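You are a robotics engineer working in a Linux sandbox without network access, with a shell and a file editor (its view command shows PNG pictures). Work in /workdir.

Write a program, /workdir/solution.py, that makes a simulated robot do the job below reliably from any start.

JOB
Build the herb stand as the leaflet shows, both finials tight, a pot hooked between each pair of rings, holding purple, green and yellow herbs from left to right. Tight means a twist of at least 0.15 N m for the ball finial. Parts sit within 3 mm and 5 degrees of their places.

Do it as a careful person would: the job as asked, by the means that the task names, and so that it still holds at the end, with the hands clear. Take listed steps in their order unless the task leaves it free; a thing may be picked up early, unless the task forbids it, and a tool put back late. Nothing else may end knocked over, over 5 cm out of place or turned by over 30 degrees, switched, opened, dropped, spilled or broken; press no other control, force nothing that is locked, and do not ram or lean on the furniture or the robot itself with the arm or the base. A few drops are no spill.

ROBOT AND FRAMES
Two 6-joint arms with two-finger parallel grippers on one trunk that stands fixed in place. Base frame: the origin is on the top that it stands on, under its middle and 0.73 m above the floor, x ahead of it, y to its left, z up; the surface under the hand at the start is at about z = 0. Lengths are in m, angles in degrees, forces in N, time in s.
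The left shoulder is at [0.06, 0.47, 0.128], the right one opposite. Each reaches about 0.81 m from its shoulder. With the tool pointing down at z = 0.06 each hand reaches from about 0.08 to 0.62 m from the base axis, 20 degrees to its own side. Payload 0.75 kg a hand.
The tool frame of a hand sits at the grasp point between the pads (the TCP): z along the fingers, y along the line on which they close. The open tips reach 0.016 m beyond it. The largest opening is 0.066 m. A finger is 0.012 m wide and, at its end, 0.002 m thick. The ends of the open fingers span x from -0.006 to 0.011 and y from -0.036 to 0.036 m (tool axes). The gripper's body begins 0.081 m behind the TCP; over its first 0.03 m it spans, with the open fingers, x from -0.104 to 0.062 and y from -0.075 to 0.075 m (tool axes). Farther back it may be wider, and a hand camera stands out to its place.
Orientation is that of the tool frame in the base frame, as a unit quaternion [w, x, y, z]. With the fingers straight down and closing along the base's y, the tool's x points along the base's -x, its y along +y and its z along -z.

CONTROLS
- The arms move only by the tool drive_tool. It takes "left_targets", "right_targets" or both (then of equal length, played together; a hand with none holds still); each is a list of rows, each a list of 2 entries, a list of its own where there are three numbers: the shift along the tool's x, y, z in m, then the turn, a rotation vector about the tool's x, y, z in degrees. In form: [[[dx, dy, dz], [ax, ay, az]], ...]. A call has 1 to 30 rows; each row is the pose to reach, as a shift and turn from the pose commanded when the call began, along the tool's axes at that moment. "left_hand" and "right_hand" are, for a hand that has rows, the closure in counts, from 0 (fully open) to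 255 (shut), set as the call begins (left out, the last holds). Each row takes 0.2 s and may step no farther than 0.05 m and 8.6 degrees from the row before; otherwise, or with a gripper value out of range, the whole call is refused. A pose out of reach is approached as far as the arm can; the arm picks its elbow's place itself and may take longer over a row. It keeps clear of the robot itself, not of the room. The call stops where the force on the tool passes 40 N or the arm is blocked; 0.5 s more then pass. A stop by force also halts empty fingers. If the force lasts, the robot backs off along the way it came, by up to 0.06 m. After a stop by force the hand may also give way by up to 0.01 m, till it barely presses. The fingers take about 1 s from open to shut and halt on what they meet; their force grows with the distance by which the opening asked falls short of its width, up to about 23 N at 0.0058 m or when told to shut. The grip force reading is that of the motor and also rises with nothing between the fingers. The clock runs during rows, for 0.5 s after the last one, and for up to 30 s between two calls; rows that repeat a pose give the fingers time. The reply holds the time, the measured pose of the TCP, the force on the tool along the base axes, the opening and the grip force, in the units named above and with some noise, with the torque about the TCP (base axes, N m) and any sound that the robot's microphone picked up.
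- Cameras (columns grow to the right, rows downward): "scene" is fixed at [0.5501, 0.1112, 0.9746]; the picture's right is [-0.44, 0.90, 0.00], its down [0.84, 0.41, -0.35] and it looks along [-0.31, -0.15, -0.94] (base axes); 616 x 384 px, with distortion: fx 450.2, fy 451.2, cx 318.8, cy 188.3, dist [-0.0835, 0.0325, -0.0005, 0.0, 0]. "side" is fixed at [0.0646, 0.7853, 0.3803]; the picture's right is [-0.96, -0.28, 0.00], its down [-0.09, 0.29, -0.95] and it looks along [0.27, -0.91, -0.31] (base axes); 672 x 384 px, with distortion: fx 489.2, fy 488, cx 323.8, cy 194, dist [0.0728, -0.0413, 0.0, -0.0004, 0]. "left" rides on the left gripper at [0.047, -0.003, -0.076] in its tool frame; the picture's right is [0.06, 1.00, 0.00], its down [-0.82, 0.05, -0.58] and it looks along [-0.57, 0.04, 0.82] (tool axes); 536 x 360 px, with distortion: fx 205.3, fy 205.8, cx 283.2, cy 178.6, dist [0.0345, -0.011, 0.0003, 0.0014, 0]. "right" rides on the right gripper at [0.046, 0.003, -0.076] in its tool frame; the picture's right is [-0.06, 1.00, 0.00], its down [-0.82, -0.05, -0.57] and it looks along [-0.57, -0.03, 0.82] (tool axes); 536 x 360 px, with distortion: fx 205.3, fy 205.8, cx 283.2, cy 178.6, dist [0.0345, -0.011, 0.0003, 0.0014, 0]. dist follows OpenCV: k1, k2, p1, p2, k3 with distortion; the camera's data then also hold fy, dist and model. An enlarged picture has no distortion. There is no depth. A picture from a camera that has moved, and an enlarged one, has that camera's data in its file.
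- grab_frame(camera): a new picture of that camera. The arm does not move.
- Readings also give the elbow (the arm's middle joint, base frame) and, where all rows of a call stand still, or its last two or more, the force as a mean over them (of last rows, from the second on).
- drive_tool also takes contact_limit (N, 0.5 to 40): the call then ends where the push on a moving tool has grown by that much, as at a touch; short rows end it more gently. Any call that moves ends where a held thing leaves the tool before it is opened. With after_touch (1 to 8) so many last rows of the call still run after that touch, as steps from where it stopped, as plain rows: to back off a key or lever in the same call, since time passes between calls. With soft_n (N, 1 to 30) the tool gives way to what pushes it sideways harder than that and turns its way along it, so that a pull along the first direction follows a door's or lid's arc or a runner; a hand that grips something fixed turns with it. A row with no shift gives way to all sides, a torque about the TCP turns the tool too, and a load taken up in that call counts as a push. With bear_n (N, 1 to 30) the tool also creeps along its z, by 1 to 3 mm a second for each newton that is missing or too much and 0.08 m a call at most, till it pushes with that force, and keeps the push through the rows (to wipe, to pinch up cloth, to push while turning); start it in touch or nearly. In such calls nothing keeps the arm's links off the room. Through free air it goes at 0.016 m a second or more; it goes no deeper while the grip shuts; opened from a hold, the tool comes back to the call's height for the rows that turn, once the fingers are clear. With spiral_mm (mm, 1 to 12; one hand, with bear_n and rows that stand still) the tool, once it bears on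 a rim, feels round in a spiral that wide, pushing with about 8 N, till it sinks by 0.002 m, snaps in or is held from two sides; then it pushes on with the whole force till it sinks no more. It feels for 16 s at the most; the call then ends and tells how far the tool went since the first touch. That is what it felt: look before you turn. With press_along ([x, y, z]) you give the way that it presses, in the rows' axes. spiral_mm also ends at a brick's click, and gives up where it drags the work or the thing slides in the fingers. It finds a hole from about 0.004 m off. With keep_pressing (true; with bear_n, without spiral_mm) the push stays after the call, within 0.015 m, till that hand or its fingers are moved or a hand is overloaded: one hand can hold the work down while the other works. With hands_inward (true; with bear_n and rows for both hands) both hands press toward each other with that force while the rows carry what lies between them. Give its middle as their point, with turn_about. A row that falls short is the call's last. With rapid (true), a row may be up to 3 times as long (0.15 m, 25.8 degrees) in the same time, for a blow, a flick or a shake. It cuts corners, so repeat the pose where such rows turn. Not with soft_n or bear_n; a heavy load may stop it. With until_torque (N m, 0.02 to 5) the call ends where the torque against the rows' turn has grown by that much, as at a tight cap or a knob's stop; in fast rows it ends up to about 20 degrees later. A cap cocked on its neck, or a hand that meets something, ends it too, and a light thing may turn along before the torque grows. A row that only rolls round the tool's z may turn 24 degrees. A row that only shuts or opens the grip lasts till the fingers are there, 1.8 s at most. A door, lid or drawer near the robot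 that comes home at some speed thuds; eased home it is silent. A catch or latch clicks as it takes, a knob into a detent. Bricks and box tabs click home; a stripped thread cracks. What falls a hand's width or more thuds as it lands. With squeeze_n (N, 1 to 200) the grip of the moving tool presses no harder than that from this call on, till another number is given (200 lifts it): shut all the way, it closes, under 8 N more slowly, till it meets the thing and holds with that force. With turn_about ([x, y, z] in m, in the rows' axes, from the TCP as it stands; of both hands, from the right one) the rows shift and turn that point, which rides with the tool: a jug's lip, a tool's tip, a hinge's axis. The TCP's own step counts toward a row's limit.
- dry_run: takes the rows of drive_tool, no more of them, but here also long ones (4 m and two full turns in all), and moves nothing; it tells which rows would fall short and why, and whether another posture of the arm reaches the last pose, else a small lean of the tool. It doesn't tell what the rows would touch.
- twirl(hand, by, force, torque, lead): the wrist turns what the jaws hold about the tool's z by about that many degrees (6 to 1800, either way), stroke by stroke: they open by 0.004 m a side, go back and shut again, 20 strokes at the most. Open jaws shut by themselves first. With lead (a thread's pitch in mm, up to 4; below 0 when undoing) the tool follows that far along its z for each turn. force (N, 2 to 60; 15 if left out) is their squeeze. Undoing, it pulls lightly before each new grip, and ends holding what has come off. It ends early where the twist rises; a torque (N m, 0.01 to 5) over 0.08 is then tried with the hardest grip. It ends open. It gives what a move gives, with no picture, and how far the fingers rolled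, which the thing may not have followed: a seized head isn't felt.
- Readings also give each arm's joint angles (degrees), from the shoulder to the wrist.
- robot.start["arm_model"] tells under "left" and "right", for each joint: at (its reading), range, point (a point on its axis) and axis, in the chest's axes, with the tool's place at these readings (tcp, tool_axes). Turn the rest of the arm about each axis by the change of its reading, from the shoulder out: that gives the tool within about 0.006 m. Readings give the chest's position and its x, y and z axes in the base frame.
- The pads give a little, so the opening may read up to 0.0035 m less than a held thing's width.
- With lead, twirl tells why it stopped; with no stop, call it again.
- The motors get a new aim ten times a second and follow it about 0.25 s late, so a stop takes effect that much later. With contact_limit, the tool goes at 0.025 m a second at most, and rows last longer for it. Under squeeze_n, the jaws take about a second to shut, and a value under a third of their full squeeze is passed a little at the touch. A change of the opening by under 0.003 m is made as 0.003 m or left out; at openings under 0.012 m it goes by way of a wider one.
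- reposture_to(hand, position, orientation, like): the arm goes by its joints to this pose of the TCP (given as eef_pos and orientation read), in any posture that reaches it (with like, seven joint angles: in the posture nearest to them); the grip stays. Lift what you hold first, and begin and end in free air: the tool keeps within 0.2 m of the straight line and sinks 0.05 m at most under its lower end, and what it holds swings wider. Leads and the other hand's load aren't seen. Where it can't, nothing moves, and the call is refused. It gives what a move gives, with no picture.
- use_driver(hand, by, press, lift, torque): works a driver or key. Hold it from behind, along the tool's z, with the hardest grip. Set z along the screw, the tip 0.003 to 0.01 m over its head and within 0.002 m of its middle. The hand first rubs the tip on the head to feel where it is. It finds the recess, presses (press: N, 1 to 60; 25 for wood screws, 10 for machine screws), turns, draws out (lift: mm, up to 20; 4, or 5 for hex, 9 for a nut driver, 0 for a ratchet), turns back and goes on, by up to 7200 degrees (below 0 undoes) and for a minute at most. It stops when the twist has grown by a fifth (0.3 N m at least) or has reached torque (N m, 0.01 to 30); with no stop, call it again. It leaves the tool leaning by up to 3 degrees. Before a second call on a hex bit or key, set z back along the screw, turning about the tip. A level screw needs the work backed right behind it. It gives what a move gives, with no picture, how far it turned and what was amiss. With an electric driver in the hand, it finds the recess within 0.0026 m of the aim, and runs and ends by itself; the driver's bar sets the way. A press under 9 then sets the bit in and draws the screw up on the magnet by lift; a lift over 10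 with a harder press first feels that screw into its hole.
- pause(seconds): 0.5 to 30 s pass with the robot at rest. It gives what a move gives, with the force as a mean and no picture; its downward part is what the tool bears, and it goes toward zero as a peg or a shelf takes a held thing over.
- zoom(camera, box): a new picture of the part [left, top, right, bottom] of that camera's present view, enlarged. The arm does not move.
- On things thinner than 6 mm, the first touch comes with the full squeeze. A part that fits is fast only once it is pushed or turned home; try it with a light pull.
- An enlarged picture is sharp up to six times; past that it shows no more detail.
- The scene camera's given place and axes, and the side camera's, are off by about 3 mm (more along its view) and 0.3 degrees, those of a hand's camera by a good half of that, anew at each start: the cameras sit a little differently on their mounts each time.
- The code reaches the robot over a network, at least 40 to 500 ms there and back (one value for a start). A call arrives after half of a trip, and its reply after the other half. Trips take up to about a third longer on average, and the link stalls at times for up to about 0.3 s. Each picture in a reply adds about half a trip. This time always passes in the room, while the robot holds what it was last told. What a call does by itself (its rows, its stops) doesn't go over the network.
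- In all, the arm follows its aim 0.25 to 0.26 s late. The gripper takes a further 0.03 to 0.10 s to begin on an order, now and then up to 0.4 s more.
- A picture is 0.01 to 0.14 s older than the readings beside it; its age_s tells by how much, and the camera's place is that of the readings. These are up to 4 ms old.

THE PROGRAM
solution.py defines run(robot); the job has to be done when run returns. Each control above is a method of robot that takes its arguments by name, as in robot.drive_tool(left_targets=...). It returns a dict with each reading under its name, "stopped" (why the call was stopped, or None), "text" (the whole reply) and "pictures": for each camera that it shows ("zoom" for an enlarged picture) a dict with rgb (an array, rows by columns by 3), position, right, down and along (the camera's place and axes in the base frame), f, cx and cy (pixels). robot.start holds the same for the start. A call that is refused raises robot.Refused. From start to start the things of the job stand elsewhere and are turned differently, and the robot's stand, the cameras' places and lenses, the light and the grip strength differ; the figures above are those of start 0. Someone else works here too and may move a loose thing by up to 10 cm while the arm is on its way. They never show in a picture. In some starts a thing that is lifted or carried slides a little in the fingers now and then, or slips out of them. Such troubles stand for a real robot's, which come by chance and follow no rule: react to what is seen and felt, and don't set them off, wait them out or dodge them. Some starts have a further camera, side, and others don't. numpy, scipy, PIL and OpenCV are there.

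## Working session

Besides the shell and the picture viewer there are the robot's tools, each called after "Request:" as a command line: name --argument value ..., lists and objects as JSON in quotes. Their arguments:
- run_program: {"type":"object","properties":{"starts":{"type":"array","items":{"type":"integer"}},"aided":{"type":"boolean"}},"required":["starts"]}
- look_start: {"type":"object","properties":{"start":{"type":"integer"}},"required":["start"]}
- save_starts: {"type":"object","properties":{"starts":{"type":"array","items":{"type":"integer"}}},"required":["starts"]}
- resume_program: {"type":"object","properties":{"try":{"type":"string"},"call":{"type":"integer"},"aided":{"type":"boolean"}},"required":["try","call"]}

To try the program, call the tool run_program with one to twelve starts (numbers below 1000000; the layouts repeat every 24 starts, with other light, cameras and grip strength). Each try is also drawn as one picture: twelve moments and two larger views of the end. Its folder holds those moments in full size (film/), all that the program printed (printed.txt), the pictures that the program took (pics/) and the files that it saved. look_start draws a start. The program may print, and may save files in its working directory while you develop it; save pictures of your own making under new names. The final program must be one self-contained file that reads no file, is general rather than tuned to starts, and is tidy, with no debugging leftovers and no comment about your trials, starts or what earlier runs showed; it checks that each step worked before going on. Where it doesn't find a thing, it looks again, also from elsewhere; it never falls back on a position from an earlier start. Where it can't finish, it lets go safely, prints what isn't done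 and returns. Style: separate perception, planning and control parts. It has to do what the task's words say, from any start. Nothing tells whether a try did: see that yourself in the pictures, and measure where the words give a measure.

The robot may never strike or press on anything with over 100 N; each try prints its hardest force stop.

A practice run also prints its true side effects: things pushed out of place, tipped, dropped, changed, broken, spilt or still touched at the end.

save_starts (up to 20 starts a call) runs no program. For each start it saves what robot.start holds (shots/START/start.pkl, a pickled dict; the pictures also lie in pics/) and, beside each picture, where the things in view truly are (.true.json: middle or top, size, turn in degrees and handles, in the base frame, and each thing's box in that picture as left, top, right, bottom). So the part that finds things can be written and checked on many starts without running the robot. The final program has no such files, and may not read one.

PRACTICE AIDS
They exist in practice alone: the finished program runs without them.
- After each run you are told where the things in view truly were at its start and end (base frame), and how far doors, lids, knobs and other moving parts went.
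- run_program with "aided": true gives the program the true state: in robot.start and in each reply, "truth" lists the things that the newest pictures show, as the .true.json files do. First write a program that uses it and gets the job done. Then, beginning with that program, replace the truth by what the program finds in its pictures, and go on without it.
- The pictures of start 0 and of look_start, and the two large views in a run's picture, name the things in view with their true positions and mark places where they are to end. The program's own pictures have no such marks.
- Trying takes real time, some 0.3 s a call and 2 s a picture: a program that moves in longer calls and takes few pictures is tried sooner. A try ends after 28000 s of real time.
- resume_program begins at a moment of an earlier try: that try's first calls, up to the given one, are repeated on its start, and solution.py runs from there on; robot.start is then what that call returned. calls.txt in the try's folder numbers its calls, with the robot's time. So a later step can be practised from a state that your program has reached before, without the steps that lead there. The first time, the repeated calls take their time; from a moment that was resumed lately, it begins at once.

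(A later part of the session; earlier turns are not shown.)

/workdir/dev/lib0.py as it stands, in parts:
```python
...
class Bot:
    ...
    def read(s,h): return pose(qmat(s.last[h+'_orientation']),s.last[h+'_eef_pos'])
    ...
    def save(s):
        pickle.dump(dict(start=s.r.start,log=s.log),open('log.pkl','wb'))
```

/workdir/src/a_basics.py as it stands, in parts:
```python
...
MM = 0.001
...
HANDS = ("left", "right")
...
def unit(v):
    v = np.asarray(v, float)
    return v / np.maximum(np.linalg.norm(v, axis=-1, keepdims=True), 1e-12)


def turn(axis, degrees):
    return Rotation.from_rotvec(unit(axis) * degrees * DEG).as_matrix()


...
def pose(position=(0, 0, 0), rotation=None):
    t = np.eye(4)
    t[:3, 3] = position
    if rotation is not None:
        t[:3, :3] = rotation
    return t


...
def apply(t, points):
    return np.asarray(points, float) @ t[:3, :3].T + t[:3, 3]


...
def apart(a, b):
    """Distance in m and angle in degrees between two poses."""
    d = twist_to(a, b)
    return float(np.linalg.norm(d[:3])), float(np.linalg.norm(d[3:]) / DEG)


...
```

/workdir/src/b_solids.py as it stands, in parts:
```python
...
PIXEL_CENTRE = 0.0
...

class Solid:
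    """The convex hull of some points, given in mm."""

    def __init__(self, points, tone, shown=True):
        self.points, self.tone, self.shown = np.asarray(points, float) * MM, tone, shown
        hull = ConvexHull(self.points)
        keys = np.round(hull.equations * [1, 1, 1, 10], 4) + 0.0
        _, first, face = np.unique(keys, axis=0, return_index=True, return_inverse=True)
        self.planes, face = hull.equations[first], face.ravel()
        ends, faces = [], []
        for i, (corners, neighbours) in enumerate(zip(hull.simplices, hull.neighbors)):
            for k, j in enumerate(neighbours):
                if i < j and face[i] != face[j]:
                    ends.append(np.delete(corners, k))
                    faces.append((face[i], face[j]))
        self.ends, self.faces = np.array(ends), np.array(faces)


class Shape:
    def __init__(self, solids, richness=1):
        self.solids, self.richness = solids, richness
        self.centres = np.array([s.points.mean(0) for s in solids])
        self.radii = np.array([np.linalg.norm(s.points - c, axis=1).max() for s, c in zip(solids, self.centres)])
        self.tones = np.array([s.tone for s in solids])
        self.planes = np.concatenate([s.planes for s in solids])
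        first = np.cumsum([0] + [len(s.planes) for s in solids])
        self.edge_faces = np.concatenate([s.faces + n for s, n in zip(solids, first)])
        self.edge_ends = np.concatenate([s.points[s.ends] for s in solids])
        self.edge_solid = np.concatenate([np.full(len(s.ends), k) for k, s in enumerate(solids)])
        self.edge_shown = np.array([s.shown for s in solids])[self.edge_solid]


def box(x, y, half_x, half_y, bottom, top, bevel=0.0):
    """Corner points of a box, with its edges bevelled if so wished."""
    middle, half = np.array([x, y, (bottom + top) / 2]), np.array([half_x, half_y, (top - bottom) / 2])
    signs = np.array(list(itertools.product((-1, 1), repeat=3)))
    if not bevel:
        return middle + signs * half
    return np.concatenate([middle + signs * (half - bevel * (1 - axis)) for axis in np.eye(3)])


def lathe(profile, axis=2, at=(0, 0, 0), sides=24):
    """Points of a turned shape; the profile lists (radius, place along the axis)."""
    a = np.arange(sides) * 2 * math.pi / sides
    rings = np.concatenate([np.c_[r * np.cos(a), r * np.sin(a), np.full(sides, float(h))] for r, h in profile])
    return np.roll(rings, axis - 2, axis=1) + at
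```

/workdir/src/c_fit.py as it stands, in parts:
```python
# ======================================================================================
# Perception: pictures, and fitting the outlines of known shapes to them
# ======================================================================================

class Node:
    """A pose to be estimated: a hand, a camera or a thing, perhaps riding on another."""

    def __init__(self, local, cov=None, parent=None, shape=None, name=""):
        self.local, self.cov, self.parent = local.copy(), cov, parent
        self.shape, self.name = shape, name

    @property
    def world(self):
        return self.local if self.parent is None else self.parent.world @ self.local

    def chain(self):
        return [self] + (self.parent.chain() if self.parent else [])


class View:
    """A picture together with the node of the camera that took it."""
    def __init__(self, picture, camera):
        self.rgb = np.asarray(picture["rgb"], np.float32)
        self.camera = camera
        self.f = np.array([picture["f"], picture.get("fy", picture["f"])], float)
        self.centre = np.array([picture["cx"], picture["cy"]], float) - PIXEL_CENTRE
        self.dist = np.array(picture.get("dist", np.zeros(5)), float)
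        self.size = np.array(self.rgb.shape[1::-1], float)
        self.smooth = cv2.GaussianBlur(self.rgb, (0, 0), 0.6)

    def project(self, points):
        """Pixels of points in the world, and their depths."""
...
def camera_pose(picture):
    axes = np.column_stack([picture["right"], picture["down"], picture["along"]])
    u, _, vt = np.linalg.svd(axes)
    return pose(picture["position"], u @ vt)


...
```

View /workdir/v/m.png

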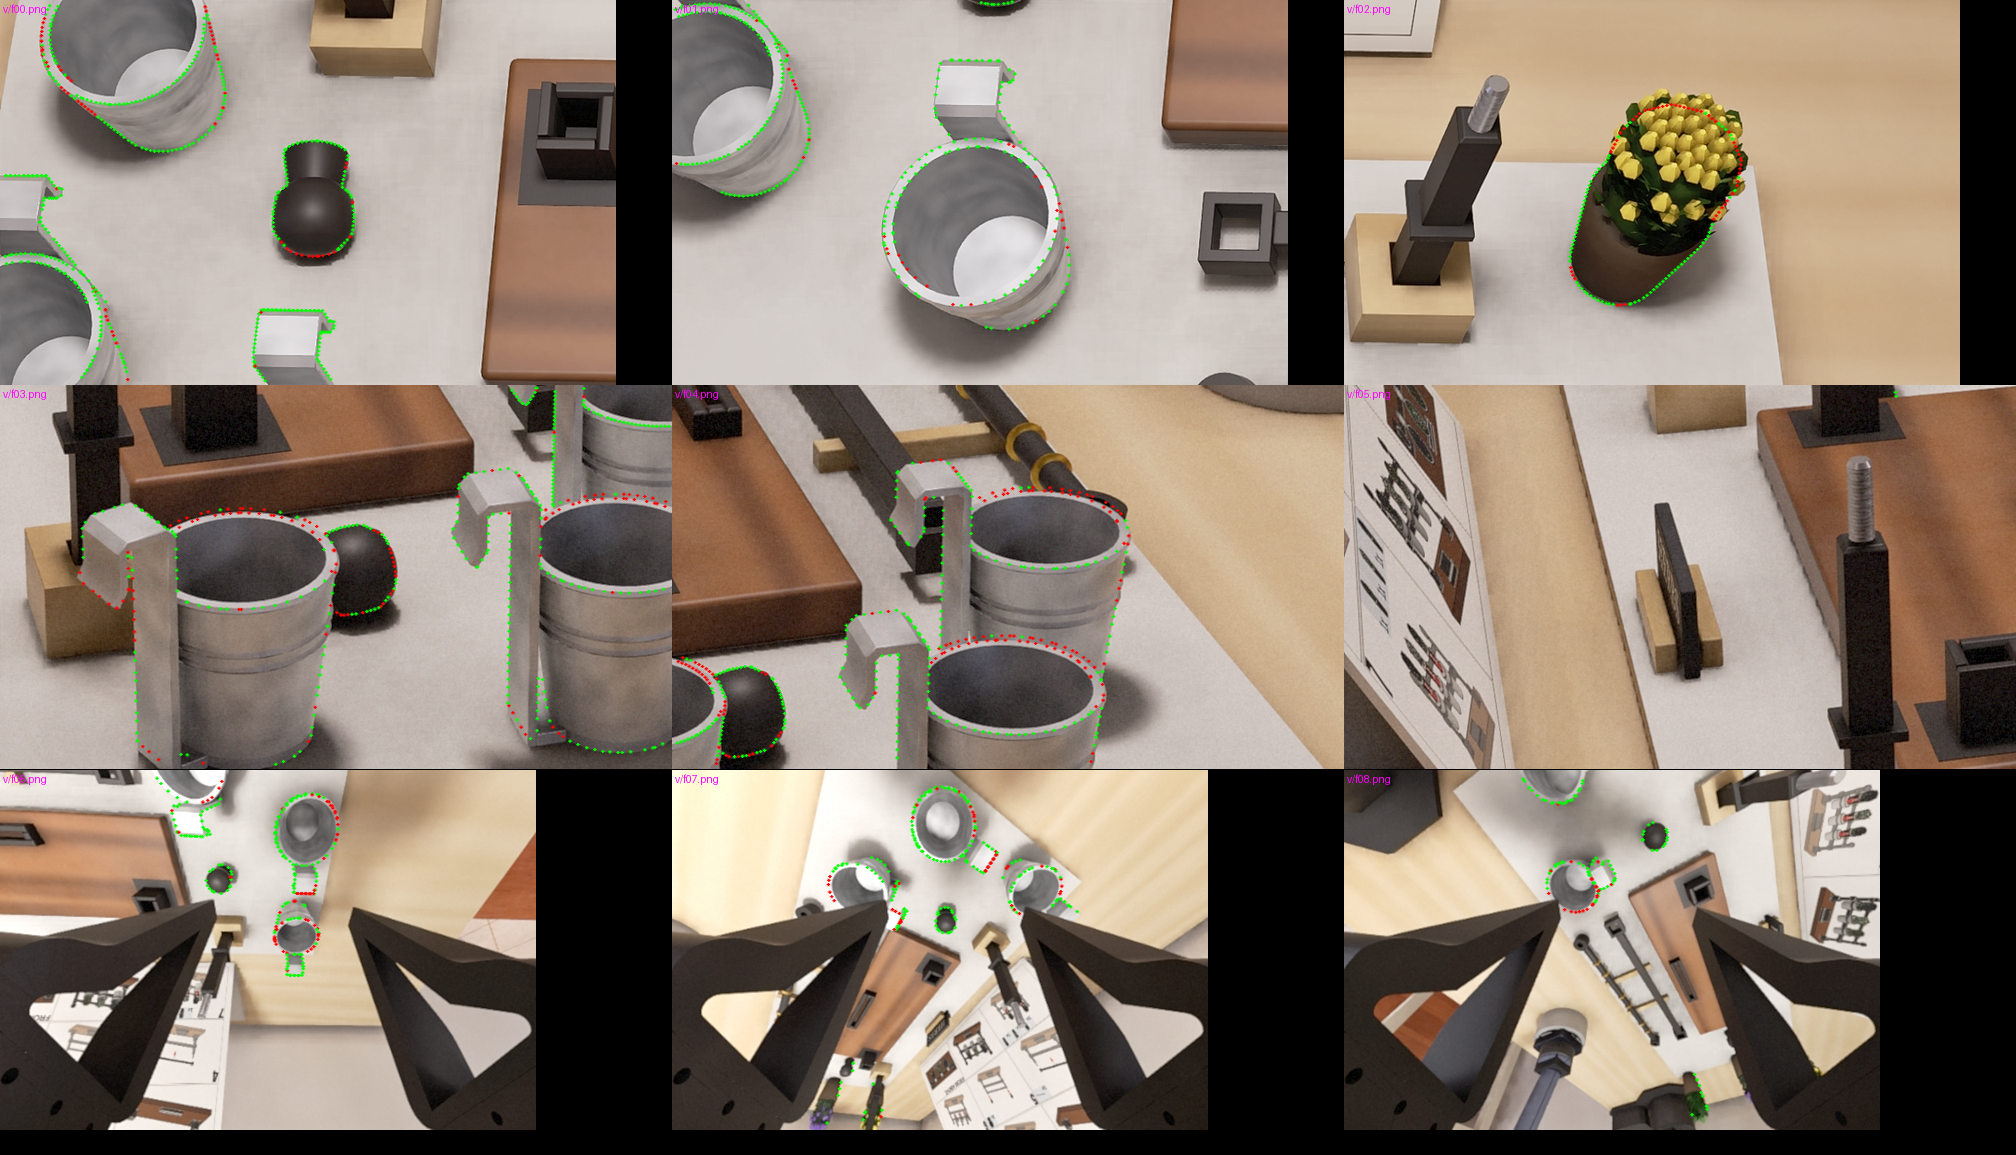

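```bash
cd /workdir; cat mont.py; python3 - <<'E'
exec(open('/workdir/dev/geo.py').read())
from PIL import Image
def tool(rep,h):
    q=rep[h+'_orientation']; return pose(rep[h+'_eef_pos'],Rotation.from_quat([*q[1:],q[0]]).as_matrix())
ims=[]
for s in (0,2,5,7):
    d=pickle.load(open(f'shots/{s}/start.pkl','rb'))
    p=d['pictures']['side']; v=View(p,Node(camera_pose(p)))
    im=cv2.resize((255*(v.rgb/255)**.6).astype(np.uint8),None,fx=1.5,fy=1.5,interpolation=cv2.INTER_CUBIC)
    for h in HANDS:
        T=tool(d,h)
        pts=apply(T,box(-21,0,83,75,-111,-81)*MM); px=v.project(pts)[0]*1.5
        for i in range(8):
            for j in range(i):
                if bin(i^j).count('1')==1: cv2.line(im,tuple(px[i].astype(int)),tuple(px[j].astype(int)),(255,0,0),1)
    ims.append(cv2.resize(im,(1008,576)))
Image.fromarray(np.concatenate([np.concatenate(ims[i:i+2],1) for i in (0,2)])).save('v/m2.png')
E
```

```text
import sys
from PIL import Image, ImageDraw
def mont(files, out, cols=2, scale=1.0, label=True):
    ims=[Image.open(f).convert('RGB') for f in files]
    ims=[im.resize((int(im.width*scale),int(im.height*scale)),Image.LANCZOS) for im in ims]
    w=max(i.width for i in ims); h=max(i.height for i in ims)
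    rows=(len(ims)+cols-1)//cols
    M=Image.new('RGB',(w*cols,h*rows))
    d=ImageDraw.Draw(M)
    for k,im in enumerate(ims):
        M.paste(im,((k%cols)*w,(k//cols)*h))
        if label: d.text(((k%cols)*w+3,(k//cols)*h+3),files[k][-32:],fill=(255,0,255))
    M.save(out)
if __name__=='__main__':
    mont(sys.argv[4:],sys.argv[1],int(sys.argv[2]),float(sys.argv[3]))
```

View /workdir/v/m2.png

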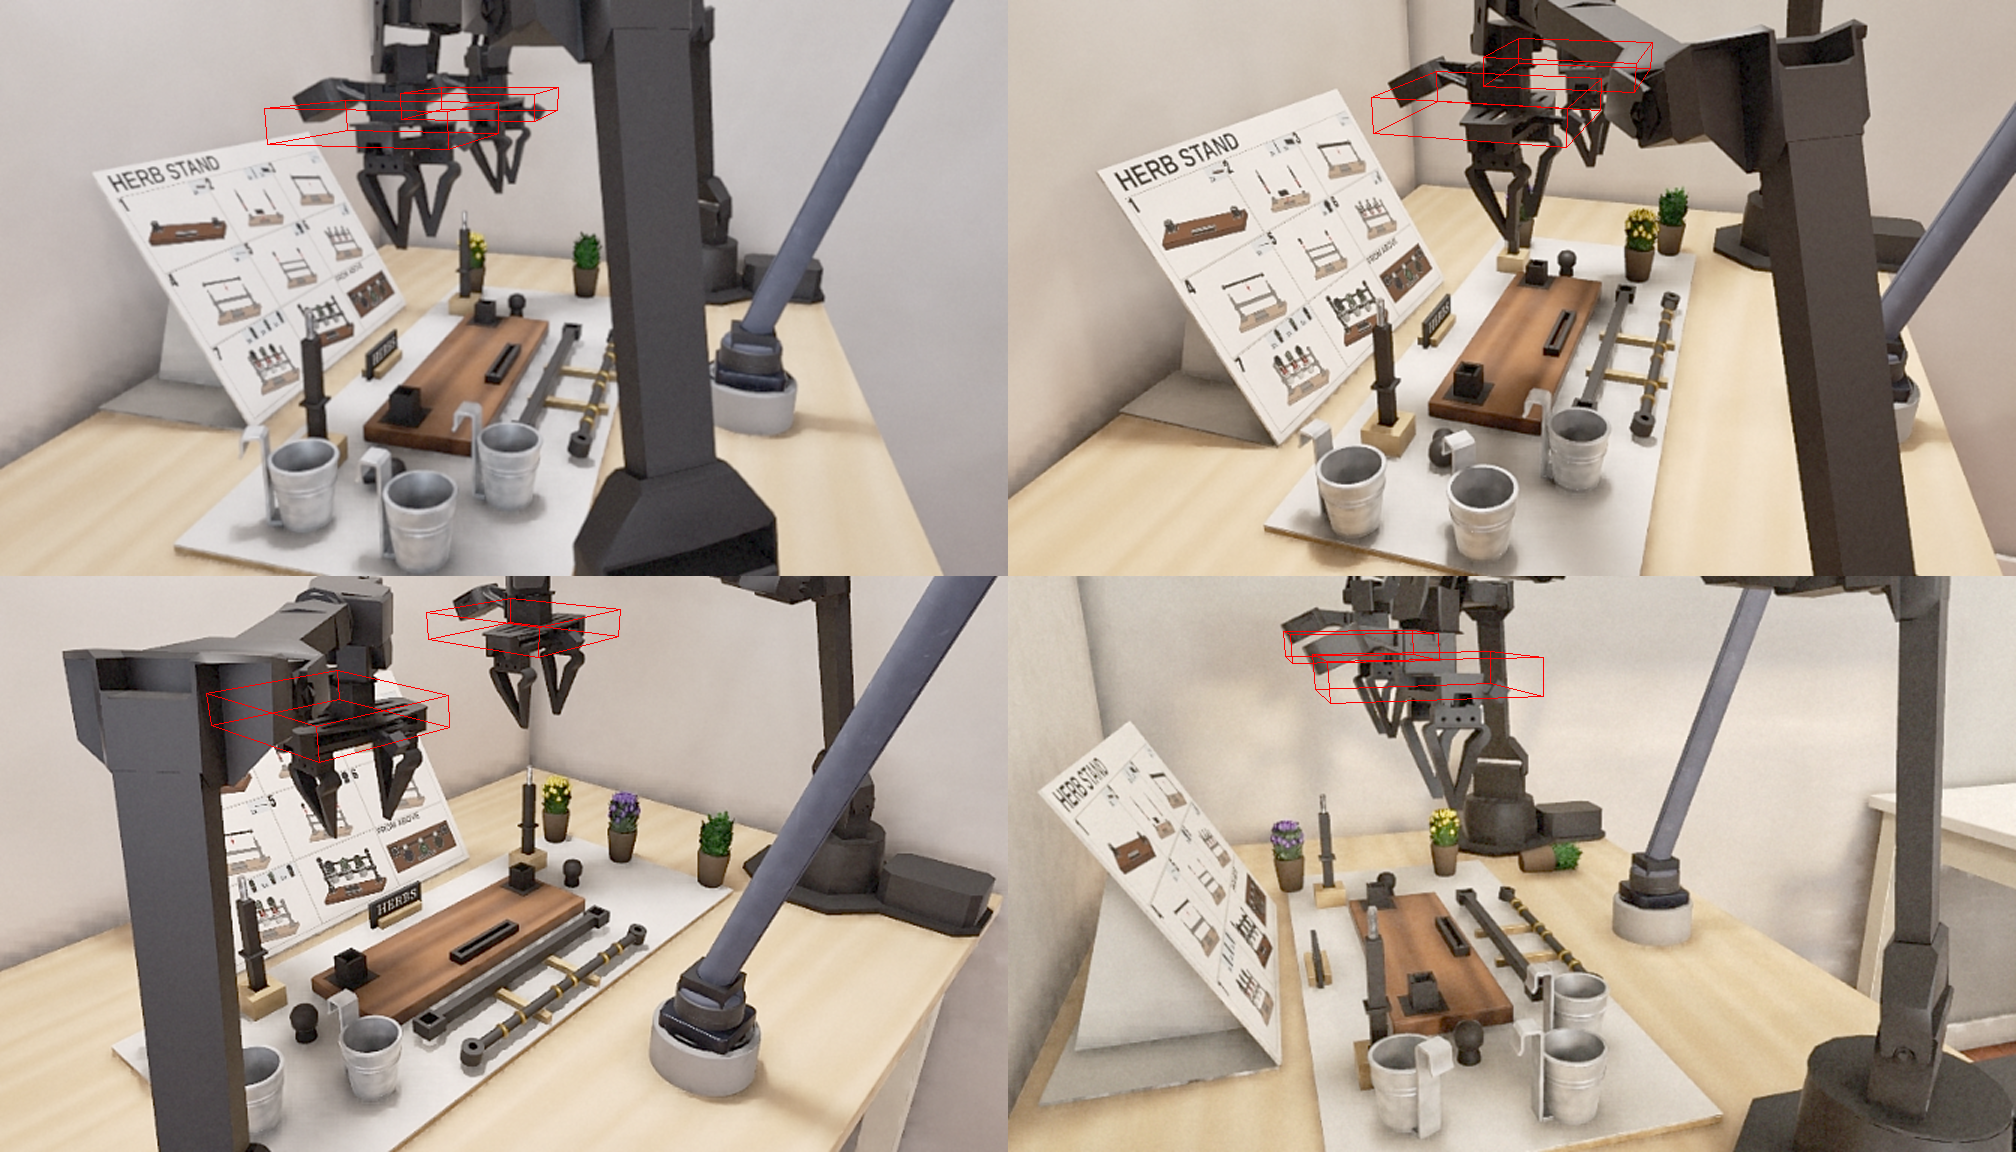

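```bash
cd /workdir; df -h . | tail -1; du -sh runs; sed -n 1,200p runs/006_start5/solution.py | grep -n "def run" -A22 | head -50; head -8 runs/006_start5/calls.txt | cut -c1-200; python3 - <<'E'
import pickle,numpy as np
d=pickle.load(open('/workdir/runs/007_start24/log.pkl','rb'))
n=0
for e in d['log']:
    if e['kind']=='pic' and e['cam']=='left' and n<3:
        n+=1; print(e['n'],{k:(v if k!='rgb' else v.shape) for k,v in e['pic'].items()})
print({k:v for k,v in d['log'][5]['rep'].items() if k not in('truth','arm_model')})
for t in d['start']['truth']: print(t['name'],t['size'],t['foot_top_z'])
E
```

```text
/dev/vda        252G  1.8G   80G   3% /
279M	runs
46:def run(robot):
47-    b=Bot(robot)
48-    fx,fy=[t for t in robot.start['truth'] if t['name']=='herb stand foot'][0]['centre'][:2]
49-    park={'left':pose(ori(),[0.36,0.42,0.3]),'right':pose(ori(),[0.36,-0.42,0.3])}
50-    b.go(**park)
51-    b.shot('scene')
52-    for cam in ('scene','side'):
53-      for P in [[.025,.145,.04],[.025,-.145,.04],[-.04,0,.04],[-.12,.145,.02],[-.12,-.145,.02],[.08,.225,.1],[.08,-.225,.1],[.115,0,.03]]:
54-        b.zoom_at(cam,np.array(P)+[fx,fy,0],4.5)
55-    for h,s in(('left',1),('right',-1)):
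56-        for (x,y,z,yaw,pitch,roll) in [(.08,.225,.22,0,0,0),(0,.145,.22,0,0,0),(.025,.145,.12,0,0,0),(-.05,.1,.12,0,0,0),(-.1,0,.12,0,0,0),(-.1,0,.12,-90,0,0),(-.1,.1,.12,-90,0,0),(-.1,.1,.08,-90,0,0),(0,0,.2,-90,0,0),(.1,0,.12,-90,0,0),(-.04,0,.1,-90,0,0),(-.04,0,.22,-45,0,0),(-.04,0,.22,0,0,0),(-.04,0,.22,45,0,0),(-.04,.1,.22,90,0,0),(-.04,.1,.22,0,20,0),(-.1,.1,.22,0,-20,0),(-.1,.2,.2,0,0,0),(-.05,.3,.2,0,0,0),(-.05,.3,.2,-60,0,0),(-.05,.225,.22,-120,0,0),(-.05,.225,.22,0,0,0)]:
57-            b.go(**{h:pose(ori(yaw*s,pitch,roll*s),[fx+x,fy+s*y,z])})
58-            b.shot(h)
59-        b.go(**{h:park[h]})
60-    b.save()
1 2.6 s drive_tool
2 2.8 s grab_frame
3 2.9 s zoom
4 3.1 s zoom
5 3.3 s zoom
6 3.5 s zoom
7 3.7 s zoom
8 4.0 s zoom
12 {'position': array([0.3127, 0.4336, 0.227 ]), 'right': array([-0.0565,  0.9983, -0.011 ]), 'down': array([0.8142, 0.0525, 0.5783]), 'along': array([ 0.5779,  0.0237, -0.8158]), 'f': 205.3, 'cx': 283.2, 'cy': 178.6, 'fy': 205.8, 'dist': array([ 0.0345, -0.011 ,  0.0003,  0.0014,  0.    ]), 'model': 'radial', 'age_s': 0.026, 'rgb': (360, 536, 3)}
13 {'position': array([0.3127, 0.4336, 0.2269]), 'right': array([-0.0565,  0.9983, -0.011 ]), 'down': array([0.8143, 0.0524, 0.5781]), 'along': array([ 0.5777,  0.0237, -0.8159]), 'f': 411.1, 'cx': 267.0, 'cy': 195.5, 'age_s': 0.027, 'rgb': (357, 536, 3)}
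16 {'position': array([0.3125, 0.4337, 0.2265]), 'right': array([-0.0564,  0.9983, -0.0107]), 'down': array([0.8149, 0.0522, 0.5773]), 'along': array([ 0.5769,  0.0239, -0.8165]), 'f': 205.3, 'cx': 283.2, 'cy': 178.6, 'fy': 205.8, 'dist': array([ 0.0345, -0.011 ,  0.0003,  0.0014,  0.    ]), 'model': 'radial', 'age_s': 0.039, 'rgb': (360, 536, 3)}
{'stopped': None, 'text': "t: 7.3\nleft_eef_pos: [0.2908, 0.107, 0.201]\nleft_orientation: [0.003, 0.0, 1.0, 0.0]\nleft_ft_force: [1.4, -0.6, 1.5]\nleft_torque: [0.12, 0.04, -0.02]\nleft_finger_gap: 0.0661\nleft_finger_force: 0.1\nleft_joint angles: [57.7, 13.8, 0.0, 77.0, -0.3, 89.0, 57.7]\nleft_elbow: [0.129, 0.36, 0.405]\nright_eef_pos: [0.2895, -0.1025, 0.1959]\nright_orientation: [0.208, -0.675, 0.676, 0.211]\nright_ft_force: [3.0, 4.0, 0.4]\nright_torque: [-0.07, 0.0, 0.04]\nright_finger_gap: 0.0661\nright_finger_force: 0.1\nright_joint angles: [47.9, -1.6, 0.0, 104.9, 28.3, 53.4, -54.4]\nright_elbow: [0.094, -0.4321, 0.4299]\nleft joints allow a turn about the tool's z of: [230.0, -110.0]\nchest position: [0.0002, -0.0001, 0.128]\nchest axes: [[1.0, 0.0, 0.0], [0.0, 1.0, 0.0], [0.0, 0.0, 1.0]]", 't': 7.3, 'left_eef_pos': [0.2908, 0.107, 0.201], 'left_orientation': [0.003, 0.0, 1.0, 0.0], 'left_ft_force': [1.4, -0.6, 1.5], 'left_torque': [0.12, 0.04, -0.02], 'left_finger_gap': 0.0661, 'left_finger_force': 0.1, 'left_joint angles': [57.7, 13.8, 0.0, 77.0, -0.3, 89.0, 57.7], 'left_elbow': [0.129, 0.36, 0.405], 'right_eef_pos': [0.2895, -0.1025, 0.1959], 'right_orientation': [0.208, -0.675, 0.676, 0.211], 'right_ft_force': [3.0, 4.0, 0.4], 'right_torque': [-0.07, 0.0, 0.04], 'right_finger_gap': 0.0661, 'right_finger_force': 0.1, 'right_joint angles': [47.9, -1.6, 0.0, 104.9, 28.3, 53.4, -54.4], 'right_elbow': [0.094, -0.4321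, 0.4299], "left joints allow a turn about the tool's z of": [230.0, -110.0], 'chest position': [0.0002, -0.0001, 0.128], 'chest axes': [[1.0, 0.0, 0.0], [0.0, 1.0, 0.0], [0.0, 0.0, 1.0]]}
name plate [0.086, 0.006, 0.036] [0.008, 0.044]
square post [0.022, 0.022, 0.156] [0.008, 0.164]
square rail [0.314, 0.024, 0.016] [0.018, 0.034]
hanging pot [0.056, 0.078, 0.082] [0.008, 0.09]
round rail [0.312, 0.022, 0.016] [0.014, 0.034]
purple lavender bunch [0.045, 0.045, 0.103] [0.008, 0.111]
yellow camomile bunch [0.045, 0.045, 0.103] [0.008, 0.111]
hanging pot [0.056, 0.078, 0.082] [0.008, 0.09]
green basil bunch [0.045, 0.045, 0.103] [0.008, 0.111]
square post [0.022, 0.022, 0.156] [0.008, 0.164]
hanging pot [0.056, 0.078, 0.082] [0.008, 0.09]
ball finial [0.028, 0.028, 0.037] [0.004, 0.039]
ball finial [0.028, 0.028, 0.037] [0.008, 0.045]
herb stand foot [0.35, 0.12, 0.048] [0.008, 0.056]
white work board [0.72, 0.31, 0.033] [0.0, 0.033]
leaflet [0.42, 0.193, 0.265] [0.0, 0.265]
```

```bash
cd /workdir; cp -r src src_old; python3 - <<'E'
s=open('src/b_solids.py').read()
head=s[:s.index('class Solid:')]
new='''# ======================================================================================
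# Shapes of the things, as unions of convex solids (mm)
# ======================================================================================

BLACK, BROWN, WHITE, PINE, STEEL, BRASS, RIM, HOLLOW, CLAY, LEAF, PALE, UNKNOWN = range(12)


'''
s=new+s[len(head):]
s=s.replace('''        self.ends, self.faces = np.array(ends), np.array(faces)
''','''        self.ends, self.faces = np.array(ends), np.array(faces)
        self.triangles = self.points[hull.simplices]
        self.low, self.high = self.points.min(0), self.points.max(0)
''')
s=s.replace('''class Shape:
    def __init__(self, solids, richness=1):
''','''class Shape:
    """Solids that move as one; richness scales how many points of its outline are looked at."""

    def __init__(self, solids, richness=1):
''')
s=s.replace('''        self.edge_shown = np.array([s.shown for s in solids])[self.edge_solid]
''','''        self.edge_shown = np.array([s.shown for s in solids])[self.edge_solid]
        self.points = np.concatenate([s.points for s in solids])
        self.low, self.high = self.points.min(0), self.points.max(0)
        self.middle = (self.low + self.high) / 2

    def skin(self, spacing):
        """Points spread over the surface, about that far apart."""
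        points = []
        for a, b, c in np.concatenate([s.triangles for s in self.solids]):
            n = int(np.ptp([a, b, c], axis=0).max() / spacing * 2) + 1
            i, j = np.array([(i, j) for i in range(n + 1) for j in range(n + 1 - i)]).T / n
            points.append(a + np.outer(i, b - a) + np.outer(j, c - a))
        points = np.concatenate([self.points] + points)
        return points[np.unique(np.round(points / spacing), axis=0, return_index=True)[1]]
''')
s+='''

def strip(profile, half_width):
    """Points of a profile in x and z, drawn out along y."""
    return np.array([(x, s * half_width, z) for x, z in profile for s in (1, -1)], float)


def hidden(points):
    """A solid that only blocks the view and the way."""
    return Solid(points, UNKNOWN, shown=False)


BOTH = (1, -1)
BOARD_TOP, FOOT_TOP = 8.0, 28.1
SOCKET_X, SOCKET_Y, SOCKET_TOP, SLOT_X, SLOT_TOP = 25.0, 145.0, 56.0, -37.5, 39.4
HOLDER_X, HOLDER_Y, HOLDER_TOP, PLATE_HOLDER_X, BEARER_TOP = 80.0, 225.0, 33.0, 115.0, 17.9
COLLAR_TOP, SHOULDER, STUD_TOP, EYE_HEIGHT = 56.0, 129.0, 156.0, 16.0
RINGS, POT_PLACES = (14, 74, 102), (88.0, 0.0, -88.0)
POT_RIM, HOOK_X, HOOK_UNDERSIDE, BALL_MIDDLE = 59.0, 37.5, 79.0, 23.5

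TABLE = Shape([Solid(box(280, 0, 360, 590, -30, 0), PINE, shown=False)])
PLINTHS = Shape([hidden(lathe([(56, 0), (56, 60), (40, 130)], sides=10)),
                 hidden(lathe([(28, 120)], sides=8).tolist() + lathe([(28, 700)], at=(-150, 0, 0), sides=8).tolist())]
                + [hidden(lathe(profile, at=(60, s * 470, 0), sides=10)) for s in BOTH
                   for profile in ([(112, 0), (112, 18)], [(68, 0), (68, 85), (55, 150)])]
                + [hidden(box(-60, s * 470, 70, 62, 0, 60)) for s in BOTH])
BOARD = Shape([Solid(box(-20, 0, 155, 360, BOARD_TOP - 0.3, BOARD_TOP), WHITE),
               Solid(box(PLATE_HOLDER_X, 0, 12.3, 34.8, 7, 19.9), PINE)]
              + [Solid(box(HOLDER_X, s * HOLDER_Y, 19.9, 19.9, 7, HOLDER_TOP), PINE) for s in BOTH]
              + [Solid(box(-124.8, s * 44, 44.8, 5, 7, BEARER_TOP), PINE) for s in BOTH], richness=2)
FOOT = Shape([Solid(box(0, 0, 60, 175, 8.2, FOOT_TOP, 2.4), BROWN),
              Solid(box(SLOT_X, 0, 7.1, 49.9, 26, SLOT_TOP, 0.4), BLACK)]
             + [Solid(box(SOCKET_X, s * SOCKET_Y, 22, 22, 27, FOOT_TOP + 0.35), BLACK) for s in BOTH]
             + [Solid(box(SOCKET_X, s * SOCKET_Y, 12.55, 12.55, 26, SOCKET_TOP, 0.4), BLACK) for s in BOTH], richness=3)
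LEAFLET = Shape([Solid(strip([(-96.5, 2), (-94, 0), (96.5, 263), (94, 265)], 210), WHITE),
                 hidden(strip([(-85, 0), (96, 0), (96, 245)], 185))])
POST = Shape([Solid(box(0, 0, 7, 7, 0, SHOULDER, 0.5), BLACK), Solid(box(0, 0, 11.2, 11.2, 52.4, COLLAR_TOP), BLACK),
              Solid(lathe([(3.9, 120), (3.9, STUD_TOP - 1), (2.9, STUD_TOP)], sides=16), STEEL)])
PLATE = Shape([Solid(box(0, 0, 3, 43, 0, 36, 0.6), BLACK)])
SQUARE_RAIL = Shape([Solid(box(0, 0, 6, 134, -7.2, 7.2), BLACK)]
                    + [Solid(box(0, s * SOCKET_Y, 11.95, 11.95, -7.9, 7.9), BLACK) for s in BOTH], richness=2)
ROUND_RAIL = Shape([Solid(lathe([(5.9, -136), (5.9, 136)], axis=1), BLACK)]
                   + [Solid(lathe([(11, -8), (11, 8)], at=(0, s * SOCKET_Y, 0)), BLACK) for s in BOTH]
                   + [Solid(lathe([(6, -2), (7.8, -0.7), (7.8, 0.7), (6, 2)], 1, (0, s * y, 0), 16), BRASS)
                      for s in BOTH for y in RINGS], richness=2)
FINIAL = Shape([Solid(lathe([(11, 0), (9, 13)]), BLACK),
                Solid(lathe([(8, 12), (13, 17), (13.8, 23), (13.4, 29.5), (9.2, 35), (1, 37)]), BLACK)])
POT = Shape([Solid(lathe([(20.6, 0), (26.6, POT_RIM - 2.5)]), STEEL),
             Solid(lathe([(27.6, POT_RIM - 2.5), (27.6, POT_RIM)], sides=32), RIM),
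             Solid(lathe([(24.5, POT_RIM - 1), (24.5, POT_RIM + 0.05)], sides=32), HOLLOW)]
            + [Solid(strip(profile, 9.8), STEEL) for profile in (
                [(28.1, 3), (30.9, 3), (30.9, 79), (28.1, 79)], [(28.1, 79), (31, 82), (44, 82), (47, 79)],
                [(47, 79), (44, 79), (44, 67), (47, 67)], [(44, 67), (47, 67), (49.6, 63), (47.4, 62)])])
HERB = Shape([Solid(lathe([(16.3, 0), (22.2, 47)]), CLAY),
              Solid(lathe([(19, 48), (21.5, 65), (20.5, 83), (12, 98), (2, 103)], sides=12), LEAF)])

# The gripper in tool axes; a finger is given from its pad's face.
BLADE = np.array([(7.75, 0.15, 17.1), (7.75, 1.8, 17.1), (-2.15, 0.15, 17.1), (-2.15, 1.8, 17.1), (-24.5, 6.1, -48.4),
                  (-23.5, 16.1, -48.4), (19.1, 7.5, -38.4), (19.1, 25.1, -38.4)])
KNUCKLE = np.concatenate([lathe([(11.5, 4), (11.5, 27)], 1, (21.5, 0, -56), 8), box(2, 18, 28, 10, -81, -58)])
FINGERS = {s: Shape([Solid(BLADE * [1, s, 1], BLACK), hidden(KNUCKLE * [1, s, 1])]) for s in BOTH}
PALM = Shape([hidden(box(0, 0, 36, 72, -100, -81)), hidden(box(0, 0, 30, 32, -215, -100)),
              hidden(strip([(-104, -120), (-88, -96), (-30, -125), (-30, -155), (-70, -150)], 26))])
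UPPER_ARM = Shape([hidden(box(0, 0, 45, 35, -20, 340))])
FOREARM = Shape([hidden(box(0, 0, 32, 38, -30, 325))])
PAD_X, FINGER_TIP, WIDEST = 2.8 * MM, 17.1 * MM, 66 * MM


class Grasp:
    """Where the tool is in a thing's axes when it holds the thing; sizes are given in mm."""

    def __init__(self, point, closing, approach, depth, width, opening, lean=0.0, cost=0.0):
        """The pads meet at the point, which lies that deep beyond the TCP; the tool leans about the closing line."""
        axes = np.column_stack([np.cross(closing, approach), closing, approach]) @ turn(Y, lean)
        self.point = np.array([PAD_X, 0, depth * MM])
        self.tool = pose(np.array(point) * MM - axes @ self.point, axes)
        self.width, self.opening, self.lean, self.cost = width * MM, opening * MM, lean, cost


class Kind:
    """A sort of part: its shape, the ways it rests, its symmetry, and how it may be held."""

    def __init__(self, name, shape, hues, rests, spins, grasps, keys):
        """A rest is a turn from upright, and the step and range of the headings that look different."""
        self.name, self.shape, self.hues, self.grasps = name, shape, hues, grasps
        self.rests = [pose(-Z * (shape.points @ r[2]).min(), r) for r, _, _ in rests]
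        self.headings = [np.arange(0, span, step) for _, step, span in rests]
        self.spins = np.array([pose(rotation=turn(Z, 360 * k / spins)) for k in range(spins)])
        self.round = spins > 4
        self.keys = np.array(keys, float) * MM
        self.skin = shape.skin(7 * MM)


def leans(most, step=15):
    return range(-most, most + 1, step)


def wall_grasps():
    """Grasps of a pot's wall, one finger inside and one outside, away from the hook."""
    for around, side, lean in itertools.product(range(90, 271, 30), BOTH, leans(30)):
        axes = turn(Z, around) @ turn(Y, 6)
        yield Grasp(turn(Z, around) @ [24.6, 0, POT_RIM - 10], side * axes[:, 0], -axes[:, 2], 7, 3, 24, lean)


UPRIGHT = np.eye(3)
EYES = [(0, s * SOCKET_Y, 0) for s in BOTH]
FOOT_KIND = Kind("foot", FOOT, {BROWN: "brown"}, [(UPRIGHT, 6, 180)], 1, [], [(0, 0, 0)])
POSTS = Kind("post", POST, {BLACK: "dark"}, [(UPRIGHT, 45, 90), (turn(Y, 85.5), 6, 360), (turn(Y, 93.2), 6, 360)], 4,
             [Grasp((0, 0, 92), Y, -Z, 6, 14, 36, a) for a in leans(60)], [(0, 0, 0)])
PLATES = Kind("name plate", PLATE, {BLACK: "dark"}, [(UPRIGHT, 8, 180), (turn(Y, 90), 10, 360)], 2,
              [Grasp((0, 0, 28), X, -Z, 9, 6, 28, a) for a in leans(45)], [(0, s * 43, 0) for s in BOTH])
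SQUARE_RAILS = Kind("square rail", SQUARE_RAIL, {BLACK: "dark"}, [(UPRIGHT, 2, 180)], 2,
                    [Grasp((0, 0, 0), X, -Z, 10, 12, 34, a) for a in leans(40, 10)], EYES)
ROUND_RAILS = Kind("round rail", ROUND_RAIL, {BLACK: "dark", BRASS: "brass"}, [(UPRIGHT, 2, 180)], 2,
                   [Grasp((0, 0, 0), X, -Z, 9, 12, 34, a) for a in leans(40, 10)], EYES)
FINIALS = Kind("finial", FINIAL, {BLACK: "dark"}, [(UPRIGHT, 360, 360), (turn(Y, 83), 30, 360)], 24,
               [Grasp((0, 0, BALL_MIDDLE), Y, -Z, 8, 27.5, 46, a) for a in leans(90)], [(0, 0, 0)])
POTS = Kind("pot", POT, {STEEL: "grey", HOLLOW: "grey"}, [(UPRIGHT, 45, 360)], 1,
            list(wall_grasps()), [(HOOK_X, s * 10, 65) for s in BOTH])
HERBS = Kind("herb", HERB, {CLAY: "dark", LEAF: "leaf"}, [(UPRIGHT, 360, 360), (turn(Y, 86), 20, 360)], 24,
             [Grasp((0, 0, 74), Y, -Z, 6, 40, 64, a) for a in leans(90)], [(0, 0, 0)])
'''
open('src/b_solids.py','w').write(s)
c=open('src/c_fit.py').read()
i=c.index('class Node:')
c=c[:i]+'''TONE_COLOURS = np.array([[32, 30, 30], [140, 82, 55], [185, 182, 180], [200, 165, 112], [140, 138, 140], [175, 125, 45],
                         [190, 190, 192], [110, 110, 112], [70, 52, 40], [70, 75, 50], [150, 140, 135], [0, 0, 0]], float)
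EDGE_NOISE = 0.7


def contrast_tables():
    """For each tone against each other: the step in log colour, its direction, and whether it may go either way."""
    step = np.log(TONE_COLOURS[None] + 14) - np.log(TONE_COLOURS[:, None] + 14)
    size, way, either = np.linalg.norm(step, axis=2), unit(step), np.zeros(step.shape[:2], bool)
    for bright, other in itertools.product((STEEL, RIM), (WHITE, STEEL, HOLLOW, PALE)):
        if (bright, other) != (RIM, HOLLOW):
            for pair in ((bright, other), (other, bright)):
                either[pair], size[pair], way[pair] = True, 0.6, unit([1, 1, 1])
    size[UNKNOWN] = size[:, UNKNOWN] = size[[BROWN, WHITE, PINE, BRASS], PALE] = size[STEEL, STEEL] = 0
    size[np.ix_([BLACK, CLAY, LEAF], [BLACK, CLAY, LEAF])] = 0
    return size, way, either


CONTRAST, CONTRAST_WAY, EITHER_WAY = contrast_tables()


'''+c[i:]
c=c.replace(' - PIXEL_CENTRE','')
open('src/c_fit.py','w').write(c)
E
cat > dev/t3.py <<'E'
import pickle,time
for f in ('a_basics','b_solids','c_fit'): exec(open(f'/workdir/src/{f}.py').read())
from PIL import Image
for k in (POSTS,PLATES,SQUARE_RAILS,ROUND_RAILS,FINIALS,POTS,HERBS): print(k.name,len(k.skin),len(k.grasps),[np.round(r[:3,3]*1000,1) for r in k.rests])
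ims=[]
for s in (0,2,5,7):
    d=pickle.load(open(f'shots/{s}/start.pkl','rb')); import json,glob
    T={t['name']:t for t in json.load(open(glob.glob(f'shots/{s}/pics/*scene*.true.json')[0]))}
    p=d['pictures']['side']; v=View(p,Node(camera_pose(p)))
    im=cv2.resize((255*(v.rgb/255)**.6).astype(np.uint8),None,fx=1.5,fy=1.5,interpolation=cv2.INTER_CUBIC)
    L=T['leaflet']
    for sh,P in ((LEAFLET,pose([*L['centre'][:2],0],turn(Z,L['yaw']+90))),(PLINTHS,pose())):
      for so in sh.solids:
        px,dd=v.project(apply(P,so.points)); px=px*1.5
        for i,j in so.ends:
            if dd[i]>.05 and dd[j]>.05: cv2.line(im,tuple(px[i].astype(int)),tuple(px[j].astype(int)),(255,0,0),1)
    ims.append(cv2.resize(im,(1008,576)))
Image.fromarray(np.concatenate([np.concatenate(ims[i:i+2],1) for i in (0,2)])).resize((1512,864)).save('v/m2.png')
E
time python3 dev/t3.py
```

```text
post 209 9 [array([-0., -0., -0.]), array([0. , 0. , 7.1]), array([ 0. ,  0. , 14.3])]
name plate 78 7 [array([-0., -0., -0.]), array([0., 0., 3.])]
square rail 404 9 [array([0. , 0. , 7.9])]
round rail 398 9 [array([0., 0., 8.])]
finial 87 13 [array([-0., -0., -0.]), array([ 0. ,  0. , 10.9])]
pot 359 70 [array([-0., -0., -0.])]
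herb 363 13 [array([-0., -0., -0.]), array([ 0. ,  0. , 18.9])]Traceback (most recent call last):
  File "/workdir/dev/t3.py", line 8, in <module>
    T={t['name']:t for t in json.load(open(glob.glob(f'shots/{s}/pics/*scene*.true.json')[0]))}
       ~^^^^^^^^
TypeError: string indices must be integers, not 'str'

real	0m1.146s
user	0m0.854s
sys	0m0.134s
```

```bash
cd /workdir; cat > dev/common.py <<'E'
import pickle,time,json,glob,sys,os
from PIL import Image
for f in sorted(glob.glob('/workdir/src/*.py')): exec(compile(open(f).read(),f,'exec'))
np.set_printoptions(linewidth=200,suppress=True,precision=2)
def truth_of(s):
    t=json.load(open(glob.glob(f'/workdir/shots/{s}/pics/*scene*.true.json')[0]))
    return t if isinstance(t,list) else t['things']
E
sed -i 's/^import pickle,time$/exec(open("dev\/common.py").read())/; /^for f in/d; s/for t in json.load.*$/for t in truth_of(s)}/' dev/t3.py; python3 dev/t3.py >/dev/null
```

```text
(no output)
```

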